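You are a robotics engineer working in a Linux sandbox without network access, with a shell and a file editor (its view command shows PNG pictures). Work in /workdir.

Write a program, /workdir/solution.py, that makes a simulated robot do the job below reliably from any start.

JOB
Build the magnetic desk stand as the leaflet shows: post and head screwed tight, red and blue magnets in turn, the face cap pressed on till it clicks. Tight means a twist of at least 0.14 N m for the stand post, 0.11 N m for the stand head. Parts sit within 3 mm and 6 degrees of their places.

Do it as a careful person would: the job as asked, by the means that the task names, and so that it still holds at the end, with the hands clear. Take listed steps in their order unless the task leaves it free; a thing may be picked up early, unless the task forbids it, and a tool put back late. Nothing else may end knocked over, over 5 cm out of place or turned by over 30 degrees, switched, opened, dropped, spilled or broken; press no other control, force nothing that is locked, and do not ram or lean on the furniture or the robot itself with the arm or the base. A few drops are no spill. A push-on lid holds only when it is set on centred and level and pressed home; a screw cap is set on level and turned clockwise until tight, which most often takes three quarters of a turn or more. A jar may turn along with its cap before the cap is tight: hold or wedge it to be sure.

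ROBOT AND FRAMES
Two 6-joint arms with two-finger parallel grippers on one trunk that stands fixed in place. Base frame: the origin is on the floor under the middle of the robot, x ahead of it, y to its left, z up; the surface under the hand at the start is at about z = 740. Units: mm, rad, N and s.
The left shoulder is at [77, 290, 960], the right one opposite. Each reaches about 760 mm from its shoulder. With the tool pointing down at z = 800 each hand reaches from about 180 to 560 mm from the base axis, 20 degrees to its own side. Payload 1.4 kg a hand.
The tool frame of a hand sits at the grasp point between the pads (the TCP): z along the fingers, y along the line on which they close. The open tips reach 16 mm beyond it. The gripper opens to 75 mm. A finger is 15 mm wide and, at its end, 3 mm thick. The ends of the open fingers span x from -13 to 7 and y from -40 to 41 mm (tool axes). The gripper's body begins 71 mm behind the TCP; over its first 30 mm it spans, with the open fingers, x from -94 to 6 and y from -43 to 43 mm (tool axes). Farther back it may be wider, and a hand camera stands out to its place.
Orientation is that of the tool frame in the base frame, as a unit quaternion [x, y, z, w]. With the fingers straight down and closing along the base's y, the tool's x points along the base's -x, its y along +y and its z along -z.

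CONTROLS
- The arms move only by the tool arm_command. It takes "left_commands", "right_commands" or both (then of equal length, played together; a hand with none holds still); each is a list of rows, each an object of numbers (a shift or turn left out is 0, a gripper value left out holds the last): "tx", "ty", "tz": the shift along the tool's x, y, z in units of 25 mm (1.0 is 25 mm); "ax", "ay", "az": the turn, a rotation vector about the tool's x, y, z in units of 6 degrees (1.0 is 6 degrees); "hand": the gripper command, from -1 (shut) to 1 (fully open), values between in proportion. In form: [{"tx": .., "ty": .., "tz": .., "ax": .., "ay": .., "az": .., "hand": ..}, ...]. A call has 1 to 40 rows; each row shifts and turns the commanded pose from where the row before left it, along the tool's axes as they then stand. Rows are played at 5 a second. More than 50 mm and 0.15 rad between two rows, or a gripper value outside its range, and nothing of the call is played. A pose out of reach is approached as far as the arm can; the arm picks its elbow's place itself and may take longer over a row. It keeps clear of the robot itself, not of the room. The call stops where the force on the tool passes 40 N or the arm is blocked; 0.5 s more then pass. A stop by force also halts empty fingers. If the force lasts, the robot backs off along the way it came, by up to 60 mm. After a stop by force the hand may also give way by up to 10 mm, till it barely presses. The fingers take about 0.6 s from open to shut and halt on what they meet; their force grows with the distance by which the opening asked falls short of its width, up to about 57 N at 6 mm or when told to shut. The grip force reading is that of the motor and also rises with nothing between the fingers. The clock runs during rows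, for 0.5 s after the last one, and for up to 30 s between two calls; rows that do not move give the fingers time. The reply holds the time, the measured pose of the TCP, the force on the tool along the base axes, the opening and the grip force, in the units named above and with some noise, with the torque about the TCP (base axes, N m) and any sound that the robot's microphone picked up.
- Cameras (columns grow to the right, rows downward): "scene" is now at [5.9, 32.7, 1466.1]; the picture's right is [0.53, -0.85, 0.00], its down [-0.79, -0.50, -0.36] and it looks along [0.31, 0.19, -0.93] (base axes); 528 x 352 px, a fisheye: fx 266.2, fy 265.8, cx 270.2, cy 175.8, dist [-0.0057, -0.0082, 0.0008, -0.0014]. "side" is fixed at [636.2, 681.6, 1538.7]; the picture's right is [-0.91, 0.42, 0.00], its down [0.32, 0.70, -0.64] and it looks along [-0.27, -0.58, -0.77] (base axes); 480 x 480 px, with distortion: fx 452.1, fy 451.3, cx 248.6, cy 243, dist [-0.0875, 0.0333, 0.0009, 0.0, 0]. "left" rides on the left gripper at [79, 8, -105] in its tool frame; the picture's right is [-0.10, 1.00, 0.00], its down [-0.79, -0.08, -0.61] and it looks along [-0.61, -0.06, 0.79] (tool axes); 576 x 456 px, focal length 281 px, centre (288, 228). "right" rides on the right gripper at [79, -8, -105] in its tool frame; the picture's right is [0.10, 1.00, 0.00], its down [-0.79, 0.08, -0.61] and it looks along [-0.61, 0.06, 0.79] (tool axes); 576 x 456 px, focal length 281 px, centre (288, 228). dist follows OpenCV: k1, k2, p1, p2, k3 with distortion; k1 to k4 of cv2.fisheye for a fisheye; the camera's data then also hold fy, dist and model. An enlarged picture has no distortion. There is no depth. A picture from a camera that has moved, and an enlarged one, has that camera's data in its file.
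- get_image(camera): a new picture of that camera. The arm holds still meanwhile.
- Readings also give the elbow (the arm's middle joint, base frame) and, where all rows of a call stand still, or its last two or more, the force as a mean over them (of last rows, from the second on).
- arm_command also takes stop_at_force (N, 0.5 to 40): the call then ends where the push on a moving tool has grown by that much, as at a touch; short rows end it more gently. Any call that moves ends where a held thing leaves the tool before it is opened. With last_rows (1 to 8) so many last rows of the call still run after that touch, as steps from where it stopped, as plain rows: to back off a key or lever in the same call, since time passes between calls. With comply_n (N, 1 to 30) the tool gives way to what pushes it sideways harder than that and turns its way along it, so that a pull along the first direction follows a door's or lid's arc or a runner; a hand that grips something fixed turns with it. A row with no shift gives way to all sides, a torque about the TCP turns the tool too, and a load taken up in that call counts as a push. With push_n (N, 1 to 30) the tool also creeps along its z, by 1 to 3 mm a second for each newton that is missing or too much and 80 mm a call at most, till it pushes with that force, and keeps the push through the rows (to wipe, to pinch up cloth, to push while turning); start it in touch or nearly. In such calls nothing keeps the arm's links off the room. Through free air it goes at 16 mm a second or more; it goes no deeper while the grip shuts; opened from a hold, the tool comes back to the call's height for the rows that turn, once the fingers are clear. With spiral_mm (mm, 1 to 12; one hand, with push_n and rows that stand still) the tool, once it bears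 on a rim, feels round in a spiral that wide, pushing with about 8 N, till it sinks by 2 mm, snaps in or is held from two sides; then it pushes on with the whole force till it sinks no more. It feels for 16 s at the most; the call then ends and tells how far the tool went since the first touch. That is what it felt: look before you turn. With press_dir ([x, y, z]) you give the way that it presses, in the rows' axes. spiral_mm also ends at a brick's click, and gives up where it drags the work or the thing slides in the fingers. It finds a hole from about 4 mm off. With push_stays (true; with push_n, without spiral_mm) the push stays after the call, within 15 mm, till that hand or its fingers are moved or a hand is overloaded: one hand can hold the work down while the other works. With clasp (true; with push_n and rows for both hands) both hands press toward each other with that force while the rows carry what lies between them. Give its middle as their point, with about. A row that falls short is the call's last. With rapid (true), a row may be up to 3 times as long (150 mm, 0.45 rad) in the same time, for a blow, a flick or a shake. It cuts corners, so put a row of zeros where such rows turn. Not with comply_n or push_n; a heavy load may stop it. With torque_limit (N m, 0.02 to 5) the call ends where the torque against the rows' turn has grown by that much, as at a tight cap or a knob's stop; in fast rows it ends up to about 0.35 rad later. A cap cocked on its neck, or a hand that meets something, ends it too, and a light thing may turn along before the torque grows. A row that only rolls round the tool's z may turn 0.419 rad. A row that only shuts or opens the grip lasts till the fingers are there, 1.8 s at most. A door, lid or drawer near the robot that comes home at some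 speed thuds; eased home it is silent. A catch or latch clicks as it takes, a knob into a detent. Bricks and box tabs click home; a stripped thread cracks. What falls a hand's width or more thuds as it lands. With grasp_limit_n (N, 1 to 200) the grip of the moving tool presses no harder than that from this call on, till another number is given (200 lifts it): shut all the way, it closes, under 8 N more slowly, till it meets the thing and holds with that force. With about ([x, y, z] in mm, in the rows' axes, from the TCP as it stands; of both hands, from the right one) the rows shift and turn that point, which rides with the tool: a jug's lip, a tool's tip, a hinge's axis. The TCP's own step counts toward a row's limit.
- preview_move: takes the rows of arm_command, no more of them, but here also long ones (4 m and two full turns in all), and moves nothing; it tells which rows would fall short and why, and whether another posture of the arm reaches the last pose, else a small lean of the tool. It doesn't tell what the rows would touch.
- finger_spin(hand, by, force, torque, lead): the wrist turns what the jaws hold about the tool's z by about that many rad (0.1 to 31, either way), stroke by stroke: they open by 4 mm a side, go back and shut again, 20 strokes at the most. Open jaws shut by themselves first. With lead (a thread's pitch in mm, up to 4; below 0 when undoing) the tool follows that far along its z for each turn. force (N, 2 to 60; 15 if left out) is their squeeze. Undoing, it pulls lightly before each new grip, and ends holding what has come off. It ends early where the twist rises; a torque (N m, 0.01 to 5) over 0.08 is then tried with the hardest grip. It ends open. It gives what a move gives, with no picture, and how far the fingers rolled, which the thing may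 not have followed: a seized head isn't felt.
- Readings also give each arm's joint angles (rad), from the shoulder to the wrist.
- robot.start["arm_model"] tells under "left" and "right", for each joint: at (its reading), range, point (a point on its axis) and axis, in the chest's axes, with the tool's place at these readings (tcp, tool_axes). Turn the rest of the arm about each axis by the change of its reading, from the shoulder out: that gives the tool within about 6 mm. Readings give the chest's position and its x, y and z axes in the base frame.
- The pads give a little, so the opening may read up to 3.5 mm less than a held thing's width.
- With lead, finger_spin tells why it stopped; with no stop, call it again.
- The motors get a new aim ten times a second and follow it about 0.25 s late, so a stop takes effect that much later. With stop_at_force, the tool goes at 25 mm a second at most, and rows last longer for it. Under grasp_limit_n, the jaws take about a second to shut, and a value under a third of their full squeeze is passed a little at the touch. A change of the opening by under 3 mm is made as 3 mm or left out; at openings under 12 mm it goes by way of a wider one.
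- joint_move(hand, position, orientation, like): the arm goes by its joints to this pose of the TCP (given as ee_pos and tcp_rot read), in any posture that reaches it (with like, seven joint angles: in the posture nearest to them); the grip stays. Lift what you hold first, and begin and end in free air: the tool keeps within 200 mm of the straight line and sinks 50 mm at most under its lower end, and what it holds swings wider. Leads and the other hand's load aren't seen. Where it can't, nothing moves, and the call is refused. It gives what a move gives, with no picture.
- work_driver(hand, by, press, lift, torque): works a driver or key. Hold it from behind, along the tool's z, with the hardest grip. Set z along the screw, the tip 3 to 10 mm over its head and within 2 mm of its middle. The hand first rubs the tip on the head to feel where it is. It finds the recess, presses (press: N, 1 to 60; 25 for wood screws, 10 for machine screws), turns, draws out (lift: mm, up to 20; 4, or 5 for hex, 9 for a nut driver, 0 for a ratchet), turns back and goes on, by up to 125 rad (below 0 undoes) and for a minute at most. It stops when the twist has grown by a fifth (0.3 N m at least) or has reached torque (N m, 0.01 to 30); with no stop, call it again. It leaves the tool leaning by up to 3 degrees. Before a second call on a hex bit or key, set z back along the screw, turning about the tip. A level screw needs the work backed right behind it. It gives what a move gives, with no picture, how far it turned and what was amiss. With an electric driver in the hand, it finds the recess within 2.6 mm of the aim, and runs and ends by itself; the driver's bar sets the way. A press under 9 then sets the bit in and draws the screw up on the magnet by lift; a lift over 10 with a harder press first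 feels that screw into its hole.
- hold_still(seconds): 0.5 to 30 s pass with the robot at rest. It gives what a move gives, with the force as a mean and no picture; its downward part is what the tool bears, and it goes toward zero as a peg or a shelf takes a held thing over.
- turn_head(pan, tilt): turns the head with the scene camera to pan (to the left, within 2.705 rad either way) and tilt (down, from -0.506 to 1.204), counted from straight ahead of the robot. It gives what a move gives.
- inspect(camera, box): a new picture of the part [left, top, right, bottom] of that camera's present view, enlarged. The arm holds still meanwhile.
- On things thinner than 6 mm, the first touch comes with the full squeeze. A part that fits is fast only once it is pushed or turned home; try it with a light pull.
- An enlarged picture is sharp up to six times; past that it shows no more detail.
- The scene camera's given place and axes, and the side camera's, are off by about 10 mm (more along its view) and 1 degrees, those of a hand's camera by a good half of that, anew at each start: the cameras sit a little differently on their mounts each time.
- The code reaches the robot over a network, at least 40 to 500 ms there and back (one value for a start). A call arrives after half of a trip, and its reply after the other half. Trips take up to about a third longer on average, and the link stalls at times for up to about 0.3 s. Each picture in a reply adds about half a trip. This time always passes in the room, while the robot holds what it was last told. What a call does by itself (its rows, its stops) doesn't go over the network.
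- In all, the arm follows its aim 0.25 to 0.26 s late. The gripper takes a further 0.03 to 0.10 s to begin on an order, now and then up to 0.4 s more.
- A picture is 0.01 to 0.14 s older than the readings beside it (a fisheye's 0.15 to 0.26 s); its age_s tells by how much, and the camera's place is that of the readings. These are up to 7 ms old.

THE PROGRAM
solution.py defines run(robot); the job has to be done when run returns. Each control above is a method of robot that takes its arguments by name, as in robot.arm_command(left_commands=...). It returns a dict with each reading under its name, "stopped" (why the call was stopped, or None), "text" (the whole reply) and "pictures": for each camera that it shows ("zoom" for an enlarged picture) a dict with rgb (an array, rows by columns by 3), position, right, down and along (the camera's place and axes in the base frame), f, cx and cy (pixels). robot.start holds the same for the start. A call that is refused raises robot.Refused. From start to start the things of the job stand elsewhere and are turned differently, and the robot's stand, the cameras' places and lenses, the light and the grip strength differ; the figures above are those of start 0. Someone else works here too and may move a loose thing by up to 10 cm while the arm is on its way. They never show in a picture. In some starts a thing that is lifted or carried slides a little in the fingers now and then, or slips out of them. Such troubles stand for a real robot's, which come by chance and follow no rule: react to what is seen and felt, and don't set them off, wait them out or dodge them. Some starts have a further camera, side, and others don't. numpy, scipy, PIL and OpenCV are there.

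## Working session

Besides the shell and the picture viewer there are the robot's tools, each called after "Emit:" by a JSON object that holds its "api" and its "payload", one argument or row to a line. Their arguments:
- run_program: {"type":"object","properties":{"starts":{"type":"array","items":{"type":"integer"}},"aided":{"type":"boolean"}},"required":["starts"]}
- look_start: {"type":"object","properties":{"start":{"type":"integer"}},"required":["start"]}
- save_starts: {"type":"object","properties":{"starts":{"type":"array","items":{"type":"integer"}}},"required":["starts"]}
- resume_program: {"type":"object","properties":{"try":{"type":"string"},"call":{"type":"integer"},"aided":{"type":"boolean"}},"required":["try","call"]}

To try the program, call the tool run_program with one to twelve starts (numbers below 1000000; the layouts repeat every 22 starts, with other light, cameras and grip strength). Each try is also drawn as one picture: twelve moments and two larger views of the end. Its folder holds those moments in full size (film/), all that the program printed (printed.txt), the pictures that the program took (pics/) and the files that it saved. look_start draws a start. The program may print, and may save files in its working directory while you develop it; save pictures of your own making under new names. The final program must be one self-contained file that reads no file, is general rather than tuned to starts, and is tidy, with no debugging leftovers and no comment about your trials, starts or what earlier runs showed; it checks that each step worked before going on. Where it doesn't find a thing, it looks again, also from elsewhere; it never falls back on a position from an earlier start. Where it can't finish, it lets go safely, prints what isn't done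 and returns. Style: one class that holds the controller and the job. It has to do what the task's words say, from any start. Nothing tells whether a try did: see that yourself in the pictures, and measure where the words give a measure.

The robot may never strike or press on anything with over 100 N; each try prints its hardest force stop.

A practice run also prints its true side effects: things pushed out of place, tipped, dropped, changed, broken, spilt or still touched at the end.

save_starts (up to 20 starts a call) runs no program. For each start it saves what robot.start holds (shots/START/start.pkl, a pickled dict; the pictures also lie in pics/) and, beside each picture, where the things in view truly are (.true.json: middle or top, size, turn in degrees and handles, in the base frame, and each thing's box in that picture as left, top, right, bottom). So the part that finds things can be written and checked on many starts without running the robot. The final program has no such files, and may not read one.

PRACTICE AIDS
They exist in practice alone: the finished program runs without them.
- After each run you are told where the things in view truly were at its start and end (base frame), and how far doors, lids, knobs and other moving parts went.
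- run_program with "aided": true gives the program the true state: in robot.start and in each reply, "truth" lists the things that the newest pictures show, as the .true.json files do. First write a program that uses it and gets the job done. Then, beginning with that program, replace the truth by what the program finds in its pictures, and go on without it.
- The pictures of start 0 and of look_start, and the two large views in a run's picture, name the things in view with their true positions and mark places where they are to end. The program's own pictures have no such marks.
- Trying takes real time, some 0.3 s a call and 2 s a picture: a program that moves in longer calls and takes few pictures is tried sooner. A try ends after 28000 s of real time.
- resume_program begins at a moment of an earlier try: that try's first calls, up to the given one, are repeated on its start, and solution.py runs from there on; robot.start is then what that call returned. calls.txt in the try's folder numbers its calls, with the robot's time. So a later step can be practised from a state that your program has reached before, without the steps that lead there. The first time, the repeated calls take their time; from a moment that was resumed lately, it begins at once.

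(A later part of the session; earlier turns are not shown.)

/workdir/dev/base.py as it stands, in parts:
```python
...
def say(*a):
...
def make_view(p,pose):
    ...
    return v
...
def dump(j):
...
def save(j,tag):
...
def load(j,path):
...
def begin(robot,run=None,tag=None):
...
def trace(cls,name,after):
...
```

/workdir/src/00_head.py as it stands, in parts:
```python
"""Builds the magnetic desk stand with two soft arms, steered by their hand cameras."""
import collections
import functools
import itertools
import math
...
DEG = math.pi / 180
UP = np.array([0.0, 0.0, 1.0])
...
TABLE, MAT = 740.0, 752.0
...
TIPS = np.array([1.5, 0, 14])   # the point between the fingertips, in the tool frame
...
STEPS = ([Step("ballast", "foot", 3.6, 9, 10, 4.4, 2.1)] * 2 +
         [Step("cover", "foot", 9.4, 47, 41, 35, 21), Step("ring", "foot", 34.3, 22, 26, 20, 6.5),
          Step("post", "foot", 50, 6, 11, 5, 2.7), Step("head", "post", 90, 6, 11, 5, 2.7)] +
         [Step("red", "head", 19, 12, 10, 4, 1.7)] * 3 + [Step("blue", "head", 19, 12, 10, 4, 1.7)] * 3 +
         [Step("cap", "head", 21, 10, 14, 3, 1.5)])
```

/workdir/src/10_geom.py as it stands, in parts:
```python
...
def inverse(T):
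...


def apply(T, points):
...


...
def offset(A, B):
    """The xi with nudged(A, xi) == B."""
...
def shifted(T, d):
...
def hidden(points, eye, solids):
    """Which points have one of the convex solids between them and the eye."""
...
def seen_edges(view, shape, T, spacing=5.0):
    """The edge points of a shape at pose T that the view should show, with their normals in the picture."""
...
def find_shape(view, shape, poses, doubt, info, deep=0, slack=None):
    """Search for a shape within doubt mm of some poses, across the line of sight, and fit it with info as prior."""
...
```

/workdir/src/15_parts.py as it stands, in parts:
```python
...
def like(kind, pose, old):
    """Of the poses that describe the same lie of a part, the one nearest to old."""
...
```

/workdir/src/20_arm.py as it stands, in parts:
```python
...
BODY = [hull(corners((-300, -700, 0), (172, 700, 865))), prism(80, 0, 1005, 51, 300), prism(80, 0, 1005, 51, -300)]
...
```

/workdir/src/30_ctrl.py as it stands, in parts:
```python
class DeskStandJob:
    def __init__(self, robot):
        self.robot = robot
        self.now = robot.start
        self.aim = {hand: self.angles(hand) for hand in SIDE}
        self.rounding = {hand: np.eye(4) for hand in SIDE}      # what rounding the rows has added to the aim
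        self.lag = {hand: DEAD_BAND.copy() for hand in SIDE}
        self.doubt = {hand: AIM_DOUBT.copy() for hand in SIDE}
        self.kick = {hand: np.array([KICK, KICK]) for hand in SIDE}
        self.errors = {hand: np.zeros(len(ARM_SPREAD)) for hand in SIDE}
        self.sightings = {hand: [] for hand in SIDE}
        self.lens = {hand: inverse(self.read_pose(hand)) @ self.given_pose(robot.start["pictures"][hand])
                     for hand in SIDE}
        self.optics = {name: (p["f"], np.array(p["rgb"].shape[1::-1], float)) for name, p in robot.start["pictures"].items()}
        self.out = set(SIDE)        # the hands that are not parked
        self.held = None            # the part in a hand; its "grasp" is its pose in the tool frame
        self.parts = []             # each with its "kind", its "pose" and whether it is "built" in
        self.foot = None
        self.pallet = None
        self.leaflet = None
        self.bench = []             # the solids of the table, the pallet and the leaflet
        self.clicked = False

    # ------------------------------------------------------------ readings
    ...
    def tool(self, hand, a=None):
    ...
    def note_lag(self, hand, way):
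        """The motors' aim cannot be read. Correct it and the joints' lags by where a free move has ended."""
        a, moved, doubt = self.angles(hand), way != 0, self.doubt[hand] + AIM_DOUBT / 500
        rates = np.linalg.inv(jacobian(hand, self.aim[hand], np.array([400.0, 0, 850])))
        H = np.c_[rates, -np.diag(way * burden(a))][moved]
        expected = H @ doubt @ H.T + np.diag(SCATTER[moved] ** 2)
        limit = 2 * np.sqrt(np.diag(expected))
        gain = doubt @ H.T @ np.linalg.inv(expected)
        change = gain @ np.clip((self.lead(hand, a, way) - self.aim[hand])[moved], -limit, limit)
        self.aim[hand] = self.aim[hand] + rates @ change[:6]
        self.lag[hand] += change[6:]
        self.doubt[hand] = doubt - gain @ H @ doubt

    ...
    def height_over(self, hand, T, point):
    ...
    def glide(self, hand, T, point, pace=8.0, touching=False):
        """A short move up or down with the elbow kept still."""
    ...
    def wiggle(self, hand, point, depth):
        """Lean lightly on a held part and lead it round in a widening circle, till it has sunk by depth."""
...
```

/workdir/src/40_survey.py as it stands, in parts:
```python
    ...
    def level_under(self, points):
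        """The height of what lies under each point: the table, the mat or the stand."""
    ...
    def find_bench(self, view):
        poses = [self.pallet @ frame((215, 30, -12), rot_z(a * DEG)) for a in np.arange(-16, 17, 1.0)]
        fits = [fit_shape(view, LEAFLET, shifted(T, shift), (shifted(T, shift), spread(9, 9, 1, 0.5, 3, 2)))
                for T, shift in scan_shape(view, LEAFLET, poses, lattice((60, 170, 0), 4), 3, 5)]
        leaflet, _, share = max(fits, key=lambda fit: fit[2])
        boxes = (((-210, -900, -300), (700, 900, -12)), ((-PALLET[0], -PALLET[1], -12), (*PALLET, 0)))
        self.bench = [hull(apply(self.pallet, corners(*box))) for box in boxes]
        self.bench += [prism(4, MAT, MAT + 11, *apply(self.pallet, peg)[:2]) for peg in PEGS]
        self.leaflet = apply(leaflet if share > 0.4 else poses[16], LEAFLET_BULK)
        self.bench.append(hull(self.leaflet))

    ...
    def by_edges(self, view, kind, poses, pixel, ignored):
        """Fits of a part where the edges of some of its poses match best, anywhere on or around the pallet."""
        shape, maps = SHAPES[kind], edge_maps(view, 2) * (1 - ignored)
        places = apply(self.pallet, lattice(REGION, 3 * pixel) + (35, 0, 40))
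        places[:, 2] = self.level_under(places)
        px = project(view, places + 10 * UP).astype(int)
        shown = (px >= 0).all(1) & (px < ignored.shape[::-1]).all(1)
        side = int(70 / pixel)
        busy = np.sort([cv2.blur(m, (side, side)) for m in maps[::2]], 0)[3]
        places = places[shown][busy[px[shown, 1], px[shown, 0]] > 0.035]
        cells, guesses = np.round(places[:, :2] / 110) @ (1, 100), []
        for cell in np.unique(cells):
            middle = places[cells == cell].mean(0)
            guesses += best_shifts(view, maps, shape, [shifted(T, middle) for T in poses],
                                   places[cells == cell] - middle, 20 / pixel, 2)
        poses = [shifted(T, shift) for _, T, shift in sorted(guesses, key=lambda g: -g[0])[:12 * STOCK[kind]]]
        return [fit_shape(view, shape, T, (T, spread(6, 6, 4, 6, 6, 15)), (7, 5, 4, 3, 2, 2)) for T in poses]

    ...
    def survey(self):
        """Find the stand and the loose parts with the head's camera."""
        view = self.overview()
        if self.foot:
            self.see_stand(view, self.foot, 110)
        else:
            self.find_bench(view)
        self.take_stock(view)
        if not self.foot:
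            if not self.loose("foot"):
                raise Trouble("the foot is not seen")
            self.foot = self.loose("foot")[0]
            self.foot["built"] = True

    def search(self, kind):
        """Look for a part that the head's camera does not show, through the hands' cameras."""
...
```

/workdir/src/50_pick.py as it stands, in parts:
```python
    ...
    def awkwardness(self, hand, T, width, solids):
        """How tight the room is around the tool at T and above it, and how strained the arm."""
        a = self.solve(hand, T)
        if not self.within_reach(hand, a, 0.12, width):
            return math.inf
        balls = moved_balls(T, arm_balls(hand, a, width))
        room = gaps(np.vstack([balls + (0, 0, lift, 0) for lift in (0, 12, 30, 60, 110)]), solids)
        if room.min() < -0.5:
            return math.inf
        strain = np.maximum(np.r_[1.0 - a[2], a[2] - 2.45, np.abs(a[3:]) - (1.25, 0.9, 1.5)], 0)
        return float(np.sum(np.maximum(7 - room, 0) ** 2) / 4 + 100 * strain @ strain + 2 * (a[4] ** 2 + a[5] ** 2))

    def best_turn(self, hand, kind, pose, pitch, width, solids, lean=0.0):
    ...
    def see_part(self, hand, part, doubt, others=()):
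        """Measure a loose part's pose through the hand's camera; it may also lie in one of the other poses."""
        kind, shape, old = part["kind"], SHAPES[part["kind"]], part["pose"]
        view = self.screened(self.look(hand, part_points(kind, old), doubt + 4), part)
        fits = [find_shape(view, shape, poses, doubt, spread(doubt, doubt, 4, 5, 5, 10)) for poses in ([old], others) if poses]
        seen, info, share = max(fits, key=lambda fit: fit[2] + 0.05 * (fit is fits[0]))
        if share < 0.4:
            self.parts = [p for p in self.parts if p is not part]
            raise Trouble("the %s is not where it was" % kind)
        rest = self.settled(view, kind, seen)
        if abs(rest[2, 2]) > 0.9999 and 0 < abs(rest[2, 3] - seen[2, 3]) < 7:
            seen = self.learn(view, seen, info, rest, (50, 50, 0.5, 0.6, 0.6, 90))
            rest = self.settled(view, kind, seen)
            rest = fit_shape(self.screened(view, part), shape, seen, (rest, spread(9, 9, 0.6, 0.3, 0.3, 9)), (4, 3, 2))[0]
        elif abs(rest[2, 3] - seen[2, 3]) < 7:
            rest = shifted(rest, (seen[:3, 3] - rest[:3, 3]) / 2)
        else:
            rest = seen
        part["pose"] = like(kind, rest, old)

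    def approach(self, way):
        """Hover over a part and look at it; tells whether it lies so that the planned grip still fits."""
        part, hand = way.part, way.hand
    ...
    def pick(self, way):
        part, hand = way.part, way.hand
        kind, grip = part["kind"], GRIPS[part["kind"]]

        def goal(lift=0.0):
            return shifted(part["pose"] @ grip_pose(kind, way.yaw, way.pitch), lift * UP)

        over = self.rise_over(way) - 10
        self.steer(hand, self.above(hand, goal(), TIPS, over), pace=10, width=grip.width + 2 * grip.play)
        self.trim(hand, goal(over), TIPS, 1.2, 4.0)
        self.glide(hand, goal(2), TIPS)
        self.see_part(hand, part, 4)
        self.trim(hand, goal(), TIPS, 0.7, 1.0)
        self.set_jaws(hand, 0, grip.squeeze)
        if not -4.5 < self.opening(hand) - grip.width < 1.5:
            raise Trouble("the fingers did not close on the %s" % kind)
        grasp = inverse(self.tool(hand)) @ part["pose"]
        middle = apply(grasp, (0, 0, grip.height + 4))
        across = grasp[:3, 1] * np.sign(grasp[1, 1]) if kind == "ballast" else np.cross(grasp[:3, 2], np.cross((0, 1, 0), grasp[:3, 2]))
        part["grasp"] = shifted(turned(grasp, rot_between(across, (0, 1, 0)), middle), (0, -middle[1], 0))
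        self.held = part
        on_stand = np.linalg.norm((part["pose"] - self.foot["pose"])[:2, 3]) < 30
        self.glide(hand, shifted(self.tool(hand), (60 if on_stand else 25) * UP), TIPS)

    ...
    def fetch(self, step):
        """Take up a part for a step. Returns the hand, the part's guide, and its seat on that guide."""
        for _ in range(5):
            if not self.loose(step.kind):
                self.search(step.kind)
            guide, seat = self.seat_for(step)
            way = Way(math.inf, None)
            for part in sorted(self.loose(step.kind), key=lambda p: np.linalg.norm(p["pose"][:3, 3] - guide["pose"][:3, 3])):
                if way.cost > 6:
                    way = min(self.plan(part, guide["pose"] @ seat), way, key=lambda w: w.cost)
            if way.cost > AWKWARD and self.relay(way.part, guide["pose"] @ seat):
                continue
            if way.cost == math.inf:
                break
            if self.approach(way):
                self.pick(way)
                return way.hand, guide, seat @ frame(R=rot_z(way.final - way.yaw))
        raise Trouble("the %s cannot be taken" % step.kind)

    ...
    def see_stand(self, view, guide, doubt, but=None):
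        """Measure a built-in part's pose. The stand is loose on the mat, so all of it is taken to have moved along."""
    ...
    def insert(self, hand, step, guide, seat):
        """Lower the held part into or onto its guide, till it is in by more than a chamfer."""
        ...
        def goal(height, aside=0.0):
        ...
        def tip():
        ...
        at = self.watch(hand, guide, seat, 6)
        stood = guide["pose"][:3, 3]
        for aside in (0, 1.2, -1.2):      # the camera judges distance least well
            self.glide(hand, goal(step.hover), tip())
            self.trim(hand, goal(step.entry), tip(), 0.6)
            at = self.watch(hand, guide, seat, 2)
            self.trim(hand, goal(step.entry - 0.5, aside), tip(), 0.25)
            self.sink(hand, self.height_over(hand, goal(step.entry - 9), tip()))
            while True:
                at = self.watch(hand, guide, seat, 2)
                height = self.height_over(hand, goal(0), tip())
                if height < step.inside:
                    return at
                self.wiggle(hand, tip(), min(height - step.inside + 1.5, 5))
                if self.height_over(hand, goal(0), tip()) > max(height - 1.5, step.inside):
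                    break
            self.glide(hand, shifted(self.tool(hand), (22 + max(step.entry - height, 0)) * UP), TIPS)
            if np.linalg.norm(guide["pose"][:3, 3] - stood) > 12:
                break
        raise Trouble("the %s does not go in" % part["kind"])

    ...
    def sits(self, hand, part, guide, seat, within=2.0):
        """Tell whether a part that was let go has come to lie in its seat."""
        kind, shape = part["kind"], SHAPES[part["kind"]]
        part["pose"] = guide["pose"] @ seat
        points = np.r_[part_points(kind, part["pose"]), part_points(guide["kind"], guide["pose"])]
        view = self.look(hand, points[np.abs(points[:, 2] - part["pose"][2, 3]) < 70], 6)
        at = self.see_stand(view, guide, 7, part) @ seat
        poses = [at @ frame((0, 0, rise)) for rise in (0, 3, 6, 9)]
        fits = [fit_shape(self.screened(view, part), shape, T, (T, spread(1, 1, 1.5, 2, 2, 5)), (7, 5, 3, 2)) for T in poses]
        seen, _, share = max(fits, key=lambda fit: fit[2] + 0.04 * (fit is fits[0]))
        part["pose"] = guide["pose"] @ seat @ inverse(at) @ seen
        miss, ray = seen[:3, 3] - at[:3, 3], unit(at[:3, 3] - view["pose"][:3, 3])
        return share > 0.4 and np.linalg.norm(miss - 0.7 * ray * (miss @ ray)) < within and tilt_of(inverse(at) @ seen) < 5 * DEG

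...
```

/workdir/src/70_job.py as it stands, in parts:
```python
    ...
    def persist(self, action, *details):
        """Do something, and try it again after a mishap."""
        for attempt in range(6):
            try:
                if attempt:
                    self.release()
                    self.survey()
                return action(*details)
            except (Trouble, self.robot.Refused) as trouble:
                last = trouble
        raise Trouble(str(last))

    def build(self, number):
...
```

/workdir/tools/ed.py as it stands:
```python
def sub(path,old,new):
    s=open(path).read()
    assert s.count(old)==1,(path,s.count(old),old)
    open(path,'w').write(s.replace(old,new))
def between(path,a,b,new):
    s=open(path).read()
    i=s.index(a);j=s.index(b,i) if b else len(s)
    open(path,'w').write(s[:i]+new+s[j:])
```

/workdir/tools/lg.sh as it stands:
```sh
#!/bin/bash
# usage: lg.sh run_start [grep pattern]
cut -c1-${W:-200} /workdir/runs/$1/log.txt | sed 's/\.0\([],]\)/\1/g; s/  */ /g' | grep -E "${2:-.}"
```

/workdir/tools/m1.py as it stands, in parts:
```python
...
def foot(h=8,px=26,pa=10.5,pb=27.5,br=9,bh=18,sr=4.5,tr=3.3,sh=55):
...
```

```bash
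cd /workdir && cat > /tmp/e.py <<'EOF'
import sys; sys.path.insert(0,'tools')
from ed import *
sub('src/10_geom.py','''               key=lambda fit: fit[2])


def spread''','''               key=lambda fit: fit[2] * len(seen_edges(view, shape, fit[0])[0]) ** 0.5)


def spread''')
sub('src/00_head.py','import collections\n','import collections\nimport contextlib\n')
sub('src/30_ctrl.py','AIM_DOUBT / 500','AIM_DOUBT / 2000')
sub('src/30_ctrl.py','''        self.clicked = False
''','''        self.mishaps = []           # the tool's poses at which something went wrong
        self.clicked = False
''')
sub('src/40_survey.py','''            self.see_stand(view, self.foot, 110)
''','''            with contextlib.suppress(Trouble):      # the hand's camera checks it again before it is touched
                self.see_stand(view, self.foot, 110)
''')
sub('src/40_survey.py','''        places[:, 2] = self.level_under(places)
''','''        places = np.r_[places, (places + 200 * UP)[self.level_under(places + 200 * UP) > self.level_under(places)]]
        places[:, 2] = self.level_under(places)
''')
sub('src/40_survey.py','''np.round(places[:, :2] / 110) @ (1, 100), []''','''np.round((places - MAT * UP) / 110) @ (1, 100, 10000), []''')
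sub('src/50_pick.py','''        """How tight the room is around the tool at T and above it, and how strained the arm."""''',
'''        """How tight the room is around the tool at T and above it, how strained the arm and how poor its view."""''')
sub('src/50_pick.py','''        return float(np.sum(np.maximum(7 - room, 0) ** 2) / 4 + 100 * strain @ strain + 2 * (a[4] ** 2 + a[5] ** 2))
''','''        eye = (T @ self.lens[hand])[:3, 3]
        blind = hidden(0.35 * eye + 0.65 * apply(T, [TIPS]), eye, BODY + [s for s, r in zip(solids, room) if r < 60])[0]
        unlucky = sum(np.linalg.norm(offset(T, P) / np.repeat((120, 0.6), 3)) < 1 for P in self.mishaps)
        return float(np.sum(np.maximum(7 - room, 0) ** 2) / 4 + 100 * strain @ strain + 2 * (a[4] ** 2 + a[5] ** 2) +
                     40 * blind + 3 * unlucky ** 2)
''')
sub('src/50_pick.py','''        if abs(rest[2, 2]) > 0.9999 and 0 < abs(rest[2, 3] - seen[2, 3]) < 7:
''','''        if self.on_stand(part) or not 0 < abs(rest[2, 3] - seen[2, 3]) < 7:
            rest = seen
        elif abs(rest[2, 2]) > 0.9999:
''')
sub('src/50_pick.py','''        elif abs(rest[2, 3] - seen[2, 3]) < 7:
            rest = shifted(rest, (seen[:3, 3] - rest[:3, 3]) / 2)
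        else:
            rest = seen
        part["pose"] = like(kind, rest, old)
''','''        else:
            rest = shifted(rest, (seen[:3, 3] - rest[:3, 3]) / 2)
        part["pose"] = like(kind, rest, old)

    def on_stand(self, part):
        return np.linalg.norm((part["pose"] - self.foot["pose"])[:2, 3]) < 30
''')
sub('src/50_pick.py','''        on_stand = np.linalg.norm((part["pose"] - self.foot["pose"])[:2, 3]) < 30
        self.glide(hand, shifted(self.tool(hand), (60 if on_stand else 25) * UP), TIPS)''','''        self.glide(hand, shifted(self.tool(hand), (60 if self.on_stand(part) else 25) * UP), TIPS)''')
sub('src/50_pick.py','''                if height < step.inside:
                    return at
                self.wiggle(hand, tip(), min(height - step.inside + 1.5, 5))
                if self.height_over(hand, goal(0), tip()) > max(height - 1.5, step.inside):
                    break
''','''                if height < step.inside and np.linalg.norm(offset(at, self.tool(hand) @ part["grasp"])[:2]) < 2.2:
                    return at
                self.wiggle(hand, tip(), np.clip(height - step.inside + 1.5, 1.5, 5))
                if self.height_over(hand, goal(0), tip()) > max(height - 1.5, step.inside):
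                    break
''')
sub('src/50_pick.py','''            while True:
                at = self.watch''','''            for _ in range(5):
                at = self.watch''')
sub('src/50_pick.py','''        part["pose"] = guide["pose"] @ seat @ inverse(at) @ seen
''','''        askew, _, more = find_shape(view, shape, poses[1:2], 10, spread(6, 6, 4, 10, 10, 10))
        seen, share = (askew, more) if more > share + 0.15 else (seen, share)
        part["pose"] = guide["pose"] @ seat @ inverse(at) @ seen
''')
sub('src/70_job.py','''                last = trouble
''','''                last = trouble
                self.mishaps += [self.tool(hand) for hand in self.out]
''')
sub('src/70_job.py','''        for attempt in range(6):
''','''        self.mishaps = []
        for attempt in range(8):
''')
EOF
python3 /tmp/e.py; cat > dev/t8.py <<'EOF'
trace(J,'build',lambda j,r,n,i:say('BUILT',i,STEPS[i].kind,'#',j.robot.n))
trace(J,'calibrate',lambda j,r,n,h:h=='left' and save(j,'cal'))
def run(robot):
    j=begin(robot)
    try:j.run();say('END',j.robot.n)
    finally:dump(j);say('lag',j.lag['left']/DEG,j.lag['right']/DEG,'kick',j.kick['left'].ravel()/DEG)
EOF
cat >> tools/vis.py <<'EOF'

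def load_view(run,i):
    o=pickle.load(open(f'/workdir/runs/{run}/v/{i:03d}.pkl','rb'));rgb=cv2.imdecode(o['png'],1)
    return {**o,**make_view(dict(rgb=rgb,f=o['f'],cx=o['centre'][0]+.5,cy=o['centre'][1]+.5),o['pose'])}
EOF
./build.sh dev/base.py dev/t8.py
```

```text
(no output)
```

Emit:
{"api": "run_program", "payload": {
  "starts": [0,6,10,2,12],
  "aided": true
}}

```text
start 0: the program ran to its end; ended at 2104 s after 962 calls; force stops 0; side effects: none; picture: runs/034_start0/film.png
truly, at the start (base frame, mm): ballast weight middle [345.0, 185.0, 759.0], turned -87.0 degrees; ballast weight middle [410.0, 185.0, 759.0], turned -94.0 degrees; foot cover middle [530.0, 374.0, 764.0], turned -153.0 degrees; trim ring middle [365.0, 315.0, 757.0], turned -90.0 degrees; red magnet middle [608.0, 64.0, 746.0], turned 130.0 degrees; blue magnet middle [437.0, -108.0, 758.0], turned 151.0 degrees; red magnet middle [411.0, -69.0, 758.0], turned 22.0 degrees; blue magnet middle [298.0, -106.0, 758.0], turned -91.0 degrees; red magnet middle [400.0, -216.0, 758.0], turned -90.0 degrees; blue magnet middle [340.0, -216.0, 758.0], turned -90.0 degrees; stand post middle [515.0, 185.0, 800.0], turned -90.0 degrees; stand head middle [543.0, -94.0, 763.0], turned 141.0 degrees; face cap middle [572.0, -243.0, 760.0], turned -43.0 degrees; desk stand pallet middle [440.0, 50.0, 751.0], turned -90.0 degrees; stand foot middle [480.0, 50.0, 780.0], turned -90.0 degrees
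truly, at the end (base frame, mm): ballast weight middle [418.0, 71.0, 763.0], turned -171.0 degrees; ballast weight middle [426.0, 25.0, 763.0], turned -170.0 degrees; foot cover middle [422.0, 47.0, 774.0], turned 92.0 degrees; trim ring middle [422.0, 47.0, 792.0], turned 151.0 degrees; red magnet middle [429.0, 31.0, 907.0], turned 103.0 degrees; blue magnet middle [412.0, 33.0, 907.0], turned 161.0 degrees; red magnet middle [433.0, 62.0, 907.0], turned 37.0 degrees; blue magnet middle [415.0, 64.0, 907.0], turned -7.0 degrees; red magnet middle [404.0, 50.0, 907.0], turned -67.0 degrees; blue magnet middle [440.0, 46.0, 907.0], turned -37.0 degrees; stand post middle [422.0, 47.0, 845.0], turned 169.0 degrees; stand head middle [422.0, 47.0, 894.0], turned 84.0 degrees; face cap middle [422.0, 47.0, 909.0], turned 6.0 degrees
The desk stand is built.

start 6: the program ran to its end; ended at 2160 s after 989 calls; force stops 0; side effects: none; picture: runs/034_start6/film.png
truly, at the start (base frame, mm): ballast weight middle [445.0, 235.0, 759.0], turned -87.0 degrees; ballast weight middle [510.0, 235.0, 759.0], turned -94.0 degrees; foot cover middle [569.0, 453.0, 764.0], turned 141.0 degrees; trim ring middle [465.0, 365.0, 757.0], turned -90.0 degrees; red magnet middle [457.0, -37.0, 758.0], turned 111.0 degrees; blue magnet middle [675.0, -92.0, 758.0], turned 127.0 degrees; red magnet middle [380.0, 156.0, 746.0], turned 88.0 degrees; blue magnet middle [384.0, 44.0, 746.0], turned 88.0 degrees; red magnet middle [500.0, -166.0, 758.0], turned -90.0 degrees; blue magnet middle [440.0, -166.0, 758.0], turned -90.0 degrees; stand post middle [615.0, 235.0, 800.0], turned -90.0 degrees; stand head middle [595.0, -24.0, 763.0], turned 178.0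 degrees; face cap middle [711.0, -191.0, 755.0], turned 77.0 degrees; desk stand pallet middle [540.0, 100.0, 751.0], turned -90.0 degrees; stand foot middle [580.0, 100.0, 780.0], turned -90.0 degrees
truly, at the end (base frame, mm): ballast weight middle [557.0, 99.0, 763.0], turned -98.0 degrees; ballast weight middle [602.0, 93.0, 763.0], turned -98.0 degrees; foot cover middle [579.0, 96.0, 774.0], turned 82.0 degrees; trim ring middle [580.0, 96.0, 792.0], turned -127.0 degrees; red magnet middle [578.0, 78.0, 907.0], turned 124.0 degrees; blue magnet middle [583.0, 114.0, 907.0], turned -178.0 degrees; red magnet middle [566.0, 107.0, 907.0], turned -61.0 degrees; blue magnet middle [384.0, 44.0, 746.0], turned 88.0 degrees; red magnet middle [597.0, 104.0, 907.0], turned -50.0 degrees; blue magnet middle [594.0, 86.0, 907.0], turned -27.0 degrees; stand post middle [580.0, 96.0, 845.0], turned -120.0 degrees; stand head middle [580.0, 96.0, 894.0], turned 173.0 degrees; face cap middle [713.0, -191.0, 755.0], turned 77.0 degrees
Stopped because the blue cannot be taken. Not done: blue, cap.

start 10: the program ran to its end; ended at 2947 s after 1354 calls; force stops 0; side effects: none; picture: runs/034_start10/film.png
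truly, at the start (base frame, mm): ballast weight middle [245.0, 185.0, 759.0], turned -87.0 degrees; ballast weight middle [310.0, 185.0, 759.0], turned -94.0 degrees; foot cover middle [423.0, 368.0, 764.0], turned -14.0 degrees; trim ring middle [265.0, 315.0, 757.0], turned -90.0 degrees; red magnet middle [472.0, 30.0, 758.0], turned 131.0 degrees; blue magnet middle [489.0, -204.0, 758.0], turned 163.0 degrees; red magnet middle [226.0, -29.0, 758.0], turned -85.0 degrees; blue magnet middle [205.0, 17.0, 758.0], turned -81.0 degrees; red magnet middle [300.0, -216.0, 758.0], turned -90.0 degrees; blue magnet middle [240.0, -216.0, 758.0], turned -90.0 degrees; stand post middle [415.0, 185.0, 800.0], turned -90.0 degrees; stand head middle [430.0, -98.0, 763.0], turned -95.0 degrees; face cap middle [415.0, -215.0, 760.0], turned -90.0 degrees; stand foot middle [380.0, 50.0, 780.0], turned -90.0 degrees; desk stand pallet middle [340.0, 50.0, 751.0], turned -90.0 degrees; desk stand leaflet middle [644.0, 102.0, 873.0], turned -94.0 degrees
truly, at the end (base frame, mm): ballast weight middle [362.0, 157.0, 763.0], turned 117.0 degrees; ballast weight middle [320.0, 136.0, 763.0], turned 117.0 degrees; foot cover middle [340.0, 147.0, 774.0], turned 134.0 degrees; trim ring middle [340.0, 146.0, 792.0], turned 16.0 degrees; red magnet middle [342.0, 128.0, 907.0], turned 127.0 degrees; blue magnet middle [325.0, 136.0, 907.0], turned -81.0 degrees; red magnet middle [355.0, 157.0, 907.0], turned -35.0 degrees; blue magnet middle [338.0, 165.0, 907.0], turned 11.0 degrees; red magnet middle [324.0, 154.0, 907.0], turned -48.0 degrees; blue magnet middle [356.0, 139.0, 907.0], turned -49.0 degrees; stand post middle [340.0, 147.0, 845.0], turned 90.0 degrees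; stand head middle [340.0, 147.0, 894.0], turned 126.0 degrees; face cap middle [340.0, 147.0, 909.0], turned -54.0 degrees; blue t-shirt middle [506.0, 653.0, 784.0], its own corners (two of the hem, then the upper outer ends) [[413.0, 645.0, 743.0], [517.0, 671.0, 742.0], [426.0, 528.0, 752.0], [438.0, 712.0, 741.0]], the middle of its top edge [616.0, 622.0, 744.0], 12% lying open; stand foot middle [340.0, 147.0, 780.0], turned 117.0 degrees
The desk stand is built.

start 2: the program ran to its end; ended at 1933 s after 840 calls; force stops 0; side effects: none; picture: runs/034_start2/film.png
truly, at the start (base frame, mm): ballast weight middle [295.0, 235.0, 759.0], turned -87.0 degrees; ballast weight middle [360.0, 235.0, 759.0], turned -94.0 degrees; foot cover middle [409.0, 428.0, 764.0], turned -118.0 degrees; trim ring middle [315.0, 365.0, 757.0], turned -90.0 degrees; red magnet middle [442.0, 176.0, 758.0], turned 128.0 degrees; blue magnet middle [247.0, 145.0, 758.0], turned -106.0 degrees; red magnet middle [299.0, -120.0, 758.0], turned -17.0 degrees; blue magnet middle [261.0, 15.0, 758.0], turned -84.0 degrees; red magnet middle [350.0, -166.0, 758.0], turned -90.0 degrees; blue magnet middle [290.0, -166.0, 758.0], turned -90.0 degrees; stand post middle [465.0, 235.0, 800.0], turned -90.0 degrees; stand head middle [221.0, 80.0, 755.0], turned 62.0 degrees; face cap middle [465.0, -165.0, 760.0], turned -90.0 degrees; stand foot middle [430.0, 100.0, 780.0], turned -90.0 degrees; desk stand pallet middle [390.0, 100.0, 751.0], turned -90.0 degrees; desk stand leaflet middle [708.0, 95.0, 873.0], turned -84.0 degrees
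truly, at the end (base frame, mm): ballast weight middle [447.0, 99.0, 763.0], turned -90.0 degrees; ballast weight middle [401.0, 100.0, 763.0], turned -90.0 degrees; foot cover middle [444.0, 339.0, 764.0], turned -135.0 degrees; trim ring middle [315.0, 365.0, 757.0], turned -90.0 degrees; red magnet middle [442.0, 176.0, 758.0], turned 128.0 degrees; blue magnet middle [247.0, 145.0, 758.0], turned -106.0 degrees; red magnet middle [299.0, -120.0, 758.0], turned -17.0 degrees; blue magnet middle [261.0, 15.0, 758.0], turned -84.0 degrees; blue magnet middle [290.0, -166.0, 758.0], turned -90.0 degrees; stand post middle [465.0, 235.0, 800.0], turned -90.0 degrees; stand head middle [221.0, 80.0, 755.0], turned 62.0 degrees; face cap middle [465.0, -165.0, 760.0], turned -90.0 degrees
Stopped because the cover does not go in. Not done: cover, ring, post, head, red, red, red, blue, blue, blue, cap.

start 12: the program ran to its end; ended at 2370 s after 1120 calls; force stops 0; side effects: none; picture: runs/034_start12/film.png
truly, at the start (base frame, mm): ballast weight middle [395.0, 135.0, 759.0], turned -87.0 degrees; ballast weight middle [460.0, 135.0, 759.0], turned -94.0 degrees; foot cover middle [583.0, 346.0, 764.0], turned 68.0 degrees; trim ring middle [415.0, 265.0, 757.0], turned -90.0 degrees; red magnet middle [435.0, -234.0, 758.0], turned 127.0 degrees; blue magnet middle [386.0, -229.0, 758.0], turned 179.0 degrees; red magnet middle [356.0, -179.0, 758.0], turned -164.0 degrees; blue magnet middle [330.0, 15.0, 746.0], turned -90.0 degrees; red magnet middle [450.0, -266.0, 758.0], turned -90.0 degrees; blue magnet middle [390.0, -266.0, 758.0], turned -90.0 degrees; stand post middle [565.0, 135.0, 800.0], turned -90.0 degrees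; stand head middle [531.0, -188.0, 763.0], turned -167.0 degrees; face cap middle [656.0, -264.0, 756.0], turned 26.0 degrees; desk stand pallet middle [490.0, 0.0, 751.0], turned -90.0 degrees; stand foot middle [530.0, 0.0, 780.0], turned -90.0 degrees
truly, at the end (base frame, mm): ballast weight middle [563.0, 1.0, 763.0], turned -114.0 degrees; ballast weight middle [522.0, 19.0, 763.0], turned -114.0 degrees; foot cover middle [542.0, 11.0, 774.0], turned 13.0 degrees; trim ring middle [543.0, 11.0, 792.0], turned -140.0 degrees; red magnet middle [558.0, 21.0, 907.0], turned 164.0 degrees; blue magnet middle [528.0, 0.0, 907.0], turned 179.0 degrees; red magnet middle [527.0, 18.0, 907.0], turned -133.0 degrees; blue magnet middle [541.0, 28.0, 907.0], turned -33.0 degrees; red magnet middle [545.0, -8.0, 907.0], turned -58.0 degrees; blue magnet middle [559.0, 3.0, 907.0], turned -60.0 degrees; stand post middle [543.0, 11.0, 845.0], turned -141.0 degrees; stand head middle [543.0, 11.0, 894.0], turned -175.0 degrees; face cap middle [543.0, 11.0, 909.0], turned 77.0 degrees
The desk stand is built.
```

```bash
cd /workdir; W=190 tools/lg.sh 034_start2 | sed -n '1,70p' | cut -c1-175
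```

```text
STOCK v1 foot(440,113) cover(417,440) head(237,92)t36 cap(474,-151) ballast(303,247) ballast(368,248) post(473,248) ring(323,378) red(451,189) red(360,-152) red(309,-106) blue
CAL right 7 res [1.36 1.01 0.72 0.09 0.15 0.23] off [-1.03 0.3 0.23 -0.1 4.12 -0.5 ] lens [ 81.29 -10.39 -104.23]
 steer miss [ 0.11 -0.24 2.02 -0. -0.47 0.19] at [-0.53 0.26 2.33 -0.09 0.04 -0.16] # 56
CAL left 9 res [0.54 1.39 1.5 0.24 0.25 0.29] off [-0.12 0.37 0.79 4.08 -0.02 5.2 ] lens [ 80.55 10.81 -100.75]
STATE cal call 65
 see v20 ballast 0.80 [368.84 251.85 751.32] tilt 0.03
 see v21 ballast 0.84 [368.79 251.74 751.22] tilt 0.04
PICK ballast left cost 8.47 pitch 10 lean 0 at [369. 248. 752.] calls 12 open 53.50 grasp [ 3.2 0. 22.35] # 81
 watch v22 ballast 0.90 stand 0.78 foot 0.78 guide [ 0.01 0.01 -0.23] held [-3.69 2.53 19.59 0.37 -3.4 0.05] grasp [ 2.24 -0.19 22.44]
 watch v23 ballast 0.86 stand 0.80 foot 0.80 guide [-0.05 0.01 0.48] held [ 2.34 -1.4 7.81 -1.71 -4.28 -0.12] grasp [ 1.72 -0.2 22.8 ]
 watch v24 ballast 0.92 stand 0.77 foot 0.77 guide [ 0.05 -0. -0.7 ] held [-0.42 0.36 0.13 -1.14 -2.86 -0.01] grasp [ 1.74 -0.3 22.99]
 release ballast z 3.0 [-3.2, 0.6, 2.4]
SITS True ballast v25 stand 0.77 foot 0.77 ballast 0.92 [ 1.57 -1.03 0.05 -0.85 3.4 0.83] foot [441.93 114.86] -179.79 [([429, 100, 780], -90, 0)]
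BUILT 0 ballast # 105
 see v26 ballast 0.83 [304.16 251.81 751.51] tilt 0.01
 see v27 ballast 0.75 [303.33 251.5 751.34] tilt 0.01
PICK ballast left cost 8.77 pitch 5 lean 0 at [304. 248. 752.] calls 8 open 53.50 grasp [ 2.43 -0. 22.25] # 117
 watch v28 ballast 0.87 stand 0.65 foot 0.83 guide [-0.01 -0. 0.11] held [ 0.21 4.87 20.86 -0.19 -0.58 0.43] grasp [ 1.57 0.02 22.16]
 watch v29 ballast 0.89 stand 0.61 foot 0.78 guide [-0.05 -0.01 0.66] held [ 3.42 -2.13 11.07 -1.05 -1.66 -0.15] grasp [ 1.31 0.04 22.32]
 watch v30 ballast 0.98 stand 0.64 foot 0.78 guide [ 0.02 -0.01 -0.51] held [-0.7 0.25 -0.41 -0.32 -0.08 -0.14] grasp [ 1.36 0.05 22.43]
 release ballast z 2.5 [-2.9, 1.8, 2]
SITS True ballast v31 stand 0.64 foot 0.80 ballast 0.93 [-0.79 0.15 -1.13 -0.56 2.27 -0.21] foot [441.34 111.74] 179.91 [([429, 100, 780], -90, 0)]
BUILT 1 ballast # 139
 see v32 cover 0.50 [420.3 443.47 752.18] tilt 0.08
 see v33 cover 0.54 [420.07 444.87 751.94] tilt 0.26
PICK cover left cost 4.61 pitch 10 lean 0 at [417. 440. 752.] calls 15 open 25.10 grasp [ 4.23 -0. 31.69] # 158
 watch v34 cover 0.57 stand 0.72 foot 0.82 guide [-0.01 0.01 0.05] held [-1.51 -1.38 57.63 -0.62 -1.15 -0.27] grasp [ 4. -0.01 31.29]
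 watch v35 cover 0.58 stand 0.73 foot 0.83 guide [-0.01 0.01 0.19] held [ 3.1 -0.89 40.81 -0.06 -0.94 -0.05] grasp [ 3.73 -0.1 31.08]
 watch v36 cover 0.59 stand 0.78 foot 0.80 guide [-0. -0. -0.14] held [-0.89 0.14 27.03 0.4 0.85 0.04] grasp [ 3.74 -0.09 31.02]
 wiggle 5 cover sank 4.0 of 5.0 [-1.9, 0.5, 2.3]
 watch v37 cover 0.60 stand 0.75 foot 0.77 guide [ 0. -0.01 -0.32] held [-0.78 -0.04 23.34 0.07 1.07 -0.2 ] grasp [ 3.66 -0.07 30.94]
 wiggle 5 cover sank 0.2 of 3.8 [0.3, 0.3, 4.9]
 watch v38 cover 0.58 stand 0.72 foot 0.79 guide [-0.01 0. 0.19] held [ 1.75 1.77 40.91 -0.22 -0.59 1.56] grasp [ 3.71 -0.09 30.9 ]
 watch v39 cover 0.58 stand 0.73 foot 0.81 guide [ 0. -0.01 -0.36] held [ 1.28 -1.49 34.7 -0.81 0.26 1.46] grasp [ 3.7 -0.06 30.86]
 wiggle 5 cover sank 0.7 of 5.0 [-1.8, 1.6, 6.3]
 watch v40 cover 0.58 stand 0.74 foot 0.82 guide [-0.01 0.02 0.24] held [ 1.8 -1.77 40.76 -0.7 -0.41 -2.37] grasp [ 3.74 -0.05 30.84]
 watch v41 cover 0.60 stand 0.76 foot 0.78 guide [ 0. -0.01 -0.25] held [-0.73 0.58 27.65 0.53 0.68 -0.18] grasp [ 3.75 -0.06 30.8 ]
 wiggle 5 cover sank 4.7 of 5.0 [-1.8, 0.5, 3.5]
 watch v42 cover 0.59 stand 0.75 foot 0.77 guide [ 0.01 -0.01 -0.31] held [-0.55 0.29 23.28 0.19 0.68 0.03] grasp [ 3.55 -0.06 30.7 ]
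 wiggle 5 cover sank 0.3 of 3.8 [-2.3, 1.3, 5.4]
TROUBLE the cover does not go in v42 cover 0.59 stand 0.75 foot 0.77
 release cover z -1.2 [-2.7, -0.2, 3.7]
SETDOWN left [418.57 373.26 752. ] # 230
STOCK v44 cover(415,370) head(237,92)t36 cap(474,-151) post(473,248) ring(323,378) red(450,189) red(360,-152) red(309,-106) blue(256,158) blue(300,-152) blue(270,28) # 239
 see v45 cover 0.53 [417.54 371.66 752.1 ] tilt 0.05
 see v46 cover 0.58 [417.59 371.9 751.83] tilt 0.24
PICK cover left cost 5.87 pitch 10 lean 0 at [415. 371. 752.] calls 8 open 25.20 grasp [ 5.32 0. 32.5 ] # 250
 watch v47 cover 0.55 stand 0.70 foot 0.86 guide [-0. -0.01 -0.05] held [-3.87 2.63 58.8 -0.5 -1.26 0.06] grasp [ 4.94 0.03 32.25]
 watch v48 cover 0.61 stand 0.68 foot 0.84 guide [-0.02 0. 0.2 ] held [ 3.01 -0.81 41.49 -0.75 -1.36 0.06] grasp [ 4.6 0.03 32.19]
 watch v49 cover 0.64 stand 0.79 foot 0.80 guide [ 0.01 -0. -0.25] held [-1.01 0.31 26.95 -0.13 0.44 -0.17] grasp [ 4.58 0.03 32.21]
 wiggle 5 cover sank 3.4 of 5.0 [-1.3, 0.6, 3.7]
 watch v50 cover 0.64 stand 0.82 foot 0.82 guide [ 0.01 -0. -0.29] held [-0.78 0.24 23.72 -0.21 0.21 -0.49] grasp [ 4.38 0.03 32.17]
 wiggle 5 cover sank 0.5 of 4.2 [-2.4, 1.2, 4.7]
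 watch v51 cover 0.63 stand 0.79 foot 0.84 guide [-0.01 -0. 0.15] held [ 0.07 0.32 37.41 -0.51 -0.98 0.8 ] grasp [ 4.35 0.03 32.17]
 watch v52 cover 0.62 stand 0.75 foot 0.83 guide [ 0.03 -0.01 -0.55] held [ 1.91 -1.01 34.62 -0.63 -0.97 -0.12] grasp [ 4.35 0.02 32.18]
 wiggle 5 cover sank 0.3 of 5.0 [-2.1, 1.5, 5.2]
 watch v53 cover 0.62 stand 0.72 foot 0.86 guide [-0.02 0. 0.3 ] held [ 1.86 -1.17 40.95 -0.94 -1.33 -0.19] grasp [ 4.36 0.01 32.19]
 watch v54 cover 0.64 stand 0.79 foot 0.81 guide [ 0. -0. -0.19] held [-0.86 0.23 28.6 -0.33 -0.11 -0.44] grasp [ 4.3 0.02 32.18]
 wiggle 1 cover sank 5.5 of 5.0 [-2.9, 0.9, 3.1]
 watch v55 cover 0.63 stand 0.81 foot 0.81 guide [ 0.01 -0. -0.33] held [-0.58 0.18 23.42 -0.29 0. -0.54] grasp [ 4.15 0.02 32.12]
 wiggle 5 cover sank 0.4 of 3.9 [-2.8, 1, 5.1]
TROUBLE the cover does not go in v55 cover 0.63 stand 0.81 foot 0.81
 release cover z -0.9 [-2.8, -0.6, 2.4]
SETDOWN left [458.62 353.36 752. ] # 313
STOCK v57 cover(452,348) head(237,92)t36 cap(474,-151) post(473,248) ring(323,378) red(450,189) red(360,-152) red(309,-106) blue(256,158) blue(300,-152) blue(270,28) # 322
 steer miss [-0.02 0.1 1.86 0.11 -0. -0. ] at [ 0.1 0.5 1.88 0.49 -0.01 0.01] # 324
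 see v58 cover 0.51 [456.39 349.87 751.93] tilt 0.17
 see v59 cover 0.59 [455.84 349.7 751.85] tilt 0.22
PICK cover left cost 6.76 pitch 10 lean 0 at [453. 349. 752.] calls 9 open 25.20 grasp [ 5.24 0. 32.07] # 334
 watch v60 cover 0.57 stand 0.72 foot 0.79 guide [ 0. -0.01 -0.22] held [-3.76 0.04 59.34 -0.58 -1.07 -0.33] grasp [ 4.22 0.01 31.77]
```

```bash
cd /workdir && cat > tools/wg.py <<'EOF'
import sys,re,glob
for d in sorted(glob.glob('runs/%s_*/log.txt'%sys.argv[1])):
    print('==',d.split('/')[1]);out=''
    for l in open(d):
        if l.startswith('PICK'):
            w=l.split();out='%s %s p%s:'%(w[1],w[2][0],w[6]);n=0
        elif l.startswith(' watch'):
            v=[float(x) for x in re.search(r'held \[([^\]]*)\]',l).group(1).split()];n+=1
            if n>2:out+=' (%.1f %.1f|%.1f)'%tuple(v[:3])
        elif 'wiggle' in l:
            w=l.split();out+=' W%s:%s/%.0fN'%(w[1],w[4],float(w[-1].strip(']')))
        elif l.startswith('SITS') or l.startswith('TROUBLE'):
            bad=not l.startswith('SITS True')
            if bad or 'W' in out or len(sys.argv)>2:print(' ',out[:230],l[:50].strip() if bad else '')
            out=''
EOF
python3 tools/wg.py 034
```

```text
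== 034_start0
  ballast l p15: (-0.5 -0.4|3.0) W5:0.9/6N (2.1 -4.5|13.4) (1.7 0.4|1.2) 
  cover l p10: (-0.5 0.6|27.2) W5:4.2/3N (-0.4 0.3|23.3) W3:11.2/-0N (-0.8 -0.2|12.4) 
  ring l p10: (-1.1 0.5|14.3) W1:5.6/3N (-1.0 0.5|9.1) W5:0.4/4N (1.4 0.1|23.4) (1.2 -1.0|20.2) W5:0.7/3N (1.6 -0.6|27.1) (-0.9 0.7|16.5) W1:7.5/2N (-1.1 0.5|9.2) W4:10.0/2N (-0.6 -0.5|-0.6) 
   TROUBLE the head is not where it was v80 head 0.13
  red l p15: (-0.3 -0.5|3.2) W5:2.0/4N (-0.6 -0.3|1.5) 
  blue r p25: (-0.1 0.3|3.5) W1:3.4/3N (-0.6 -0.4|0.5) 
== 034_start10
  cover l p10: (-0.6 0.6|28.3) W5:4.9/3N (-0.5 0.5|23.7) W5:0.4/4N (2.3 -1.0|42.8) (-0.9 0.1|28.8) W1:5.2/4N (-0.8 0.1|23.8) W5:0.4/5N (0.6 0.2|39.0) (-0.5 0.8|28.3) W5:5.0/4N (-0.5 0.6|23.7) W5:0.2/5N TROUBLE the cover does not go in v43 cover 0.61 st
  cover l p10: (-1.1 0.4|26.9) W5:3.0/2N (-0.9 0.3|24.1) W5:0.3/5N (-0.0 -3.0|40.6) (1.8 -0.8|35.0) W5:0.4/5N (1.3 -1.3|40.3) (-1.0 0.2|26.5) W5:3.0/3N (-0.8 0.2|23.8) W5:0.2/5N TROUBLE the cover does not go in v56 cover 0.65 st
  cover r p10: (-0.9 -0.5|25.9) W5:2.9/4N (-0.7 -0.1|23.2) W5:0.2/5N (-0.9 -0.8|36.6) (1.8 1.4|34.8) W5:0.5/4N (0.9 0.9|38.4) (-0.7 -0.7|24.5) W5:13.4/-0N (-0.5 -0.9|11.4) 
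  ring l p0: (-1.1 0.2|15.2) W1:6.2/1N (-1.1 0.3|9.2) W5:0.7/6N (1.8 -1.4|26.9) (0.6 -1.8|20.3) W5:0.3/5N (1.8 -1.4|25.2) (-0.9 0.6|13.6) W5:4.9/4N (-0.9 0.6|9.1) W5:0.4/4N TROUBLE the ring does not go in v81 ring 0.85 stan
  ring l p10: (-0.9 0.4|16.3) W1:7.3/3N (-0.9 0.8|9.3) W5:0.4/5N (1.8 -0.8|27.4) (-1.0 0.6|11.9) W5:3.4/4N (-0.8 0.7|9.3) W5:0.3/6N (1.3 -1.0|25.9) (-0.8 0.9|15.7) W1:6.6/2N (-0.7 0.9|9.4) W5:0.5/6N TROUBLE the ring does not go in v95 ring 0.87 stan
  ring r p10: (-1.1 -0.4|13.6) W5:10.8/-0N (-0.3 -0.8|2.9) 
   TROUBLE the stand is not seen v152 stand 0.13
  red l p25: (-0.1 -0.6|1.8) W5:0.6/7N (0.1 -0.7|1.7) 
  cap r p25: TROUBLE the arm did not get there: stopped in row
  cap r p25: (-0.3 0.5|2.9) W5:1.8/5N (-0.4 0.8|1.4) 
== 034_start12
  cover l p25: (0.8 -0.3|36.1) W5:0.5/10N (2.3 -1.2|44.8) (1.5 -1.5|35.9) W5:0.4/5N (1.5 -1.4|44.8) (-1.6 0.8|27.0) W5:14.8/0N (-1.4 0.7|11.6) 
  ring l p30: (0.1 -0.9|19.9) W1:10.1/3N (-0.9 0.6|9.2) W3:10.1/1N (-0.9 0.5|-0.8) 
  post l p30: (0.8 -0.1|6.0) W5:0.4/5N (0.8 -0.3|9.9) (1.7 -0.6|5.3) W5:0.3/5N (0.2 -0.9|7.6) (-1.5 1.0|0.1) 
  cap r p50: (1.3 1.9|1.7) W5:1.0/4N (2.6 2.8|1.1) W5:0.6/5N (3.6 3.3|0.7) W5:2.2/4N (5.2 4.3|-1.7) W5:0.4/4N TROUBLE the stand is not seen v151 cap 0.74 stand
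  cap l p35: (1.5 -1.7|0.6) W5:2.7/3N (3.2 -2.4|-2.3) W5:0.1/6N (3.4 -2.4|-2.4) W5:-0.2/4N (3.8 -1.3|-2.4) W5:0.2/4N (3.4 -2.4|-2.4) W5:-0.4/4N (-2.2 1.5|15.5) (2.4 -2.0|-1.8) W5:0.6/5N (3.8 -1.4|-2.4) W5:0.0/5N (3.7 -1.4|-2.4) W5:- 
== 034_start2
  cover l p10: (-0.9 0.1|27.0) W5:4.0/2N (-0.8 -0.0|23.3) W5:0.2/5N (1.8 1.8|40.9) (1.3 -1.5|34.7) W5:0.7/6N (1.8 -1.8|40.8) (-0.7 0.6|27.6) W5:4.7/4N (-0.6 0.3|23.3) W5:0.3/5N TROUBLE the cover does not go in v42 cover 0.59 st
  cover l p10: (-1.0 0.3|26.9) W5:3.4/4N (-0.8 0.2|23.7) W5:0.5/5N (0.1 0.3|37.4) (1.9 -1.0|34.6) W5:0.3/5N (1.9 -1.2|41.0) (-0.9 0.2|28.6) W1:5.5/3N (-0.6 0.2|23.4) W5:0.4/5N TROUBLE the cover does not go in v55 cover 0.63 st
  cover l p10: (-0.8 0.3|27.7) W5:4.5/4N (-0.7 0.2|23.5) W5:0.4/4N (1.9 -0.7|40.5) (0.1 -2.4|34.8) W5:0.5/5N (3.3 0.2|41.7) (-0.8 0.5|27.1) W5:3.9/5N (-0.7 0.3|23.5) W5:0.4/5N TROUBLE the cover does not go in v68 cover 0.60 st
  cover l p5: (-0.9 0.4|28.4) W5:5.0/3N (-0.8 0.1|23.6) W5:0.7/5N (2.6 -0.9|41.7) (-0.7 0.6|27.1) W5:4.0/4N (-0.8 0.2|23.4) W5:0.6/6N (1.6 0.3|38.8) (-0.8 -0.0|29.5) W1:6.5/3N (-0.7 0.1|23.4) W5:0.6/5N TROUBLE the cover does not go in v82 cover 0.63 st
  cover l p10: (-1.0 0.2|28.0) W5:4.5/4N (-0.7 0.4|23.7) W5:0.5/4N (2.0 -0.4|41.1) (1.5 -1.4|34.8) W5:0.6/4N (1.4 -0.2|40.0) (-0.7 0.6|28.2) W1:5.2/3N (-0.5 0.4|23.5) W5:0.5/5N TROUBLE the cover does not go in v95 cover 0.60 st
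  cover l p10: (-0.7 0.8|27.4) W5:4.2/3N (-0.6 0.7|23.6) W5:0.6/4N (1.9 0.0|40.4) (1.8 -0.8|34.7) W5:0.6/4N (1.7 -0.2|39.8) (-1.0 0.3|26.2) W5:3.1/4N (-0.7 0.2|23.5) W5:0.2/4N TROUBLE the cover does not go in v108 cover 0.63 s
  cover l p0: (-0.6 0.5|27.6) W5:4.6/4N (-0.7 0.2|23.2) W5:0.8/6N (1.4 -1.5|39.2) (-1.5 -1.6|34.3) W5:0.8/4N (2.5 -0.4|40.9) (-0.1 1.0|26.7) W5:3.9/4N (-0.7 0.3|23.1) W5:0.4/6N TROUBLE the cover does not go in v121 cover 0.62 s
  cover l p5: (-0.8 0.5|28.2) W5:4.6/2N (-0.9 -0.1|23.8) W5:0.7/5N (2.9 0.7|41.3) (1.9 0.3|34.5) W5:8.1/0N (-1.0 0.1|26.5) W5:3.3/3N (-0.9 0.1|23.5) W5:0.4/5N (0.9 0.3|39.7) (-0.9 0.0|28.5) W4:5.2/3N (-0.7 0.1|23.5) W5:0.5/5N TROUBLE the cover does not go in v136 cover 0.62 s
   TROUBLE the cover does not go in v136 cover 0.62 s
== 034_start6
   TROUBLE the ballast is not where it was v23 ballas
  cover l p25: (0.2 -0.2|33.6) W1:10.7/2N (0.3 -0.2|23.2) W5:0.6/4N (-0.8 -0.1|39.0) (0.1 0.3|25.1) W5:2.5/4N (0.4 0.1|23.2) W4:13.7/1N (-0.3 -0.1|9.2) 
  ring l p25: (-0.8 -0.1|16.6) W1:8.0/2N (-0.8 0.2|9.0) W4:9.9/3N (-0.8 0.3|-0.9) 
  red l p30: (-0.2 -0.7|3.0) W5:2.6/4N (0.1 -0.1|1.3) 
  red l p30: (0.2 0.0|3.3) W5:2.7/4N (-0.1 0.3|1.1) 
   TROUBLE the blue cannot be taken v128 stand 0.69 h
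   TROUBLE the blue cannot be taken v138 stand 0.71 h
   TROUBLE the blue cannot be taken v141 red 0.74
   TROUBLE the blue cannot be taken v143 other 0.96 s
   TROUBLE the blue cannot be taken v146 red 0.79
   TROUBLE the blue is not where it was v150 red 0.31
   TROUBLE the blue cannot be taken v153 red 0.75
   TROUBLE the blue is not where it was v157 red 0.38
   TROUBLE the blue cannot be taken v159 other 0.96 s
   TROUBLE the blue cannot be taken v159 other 0.96 s
```

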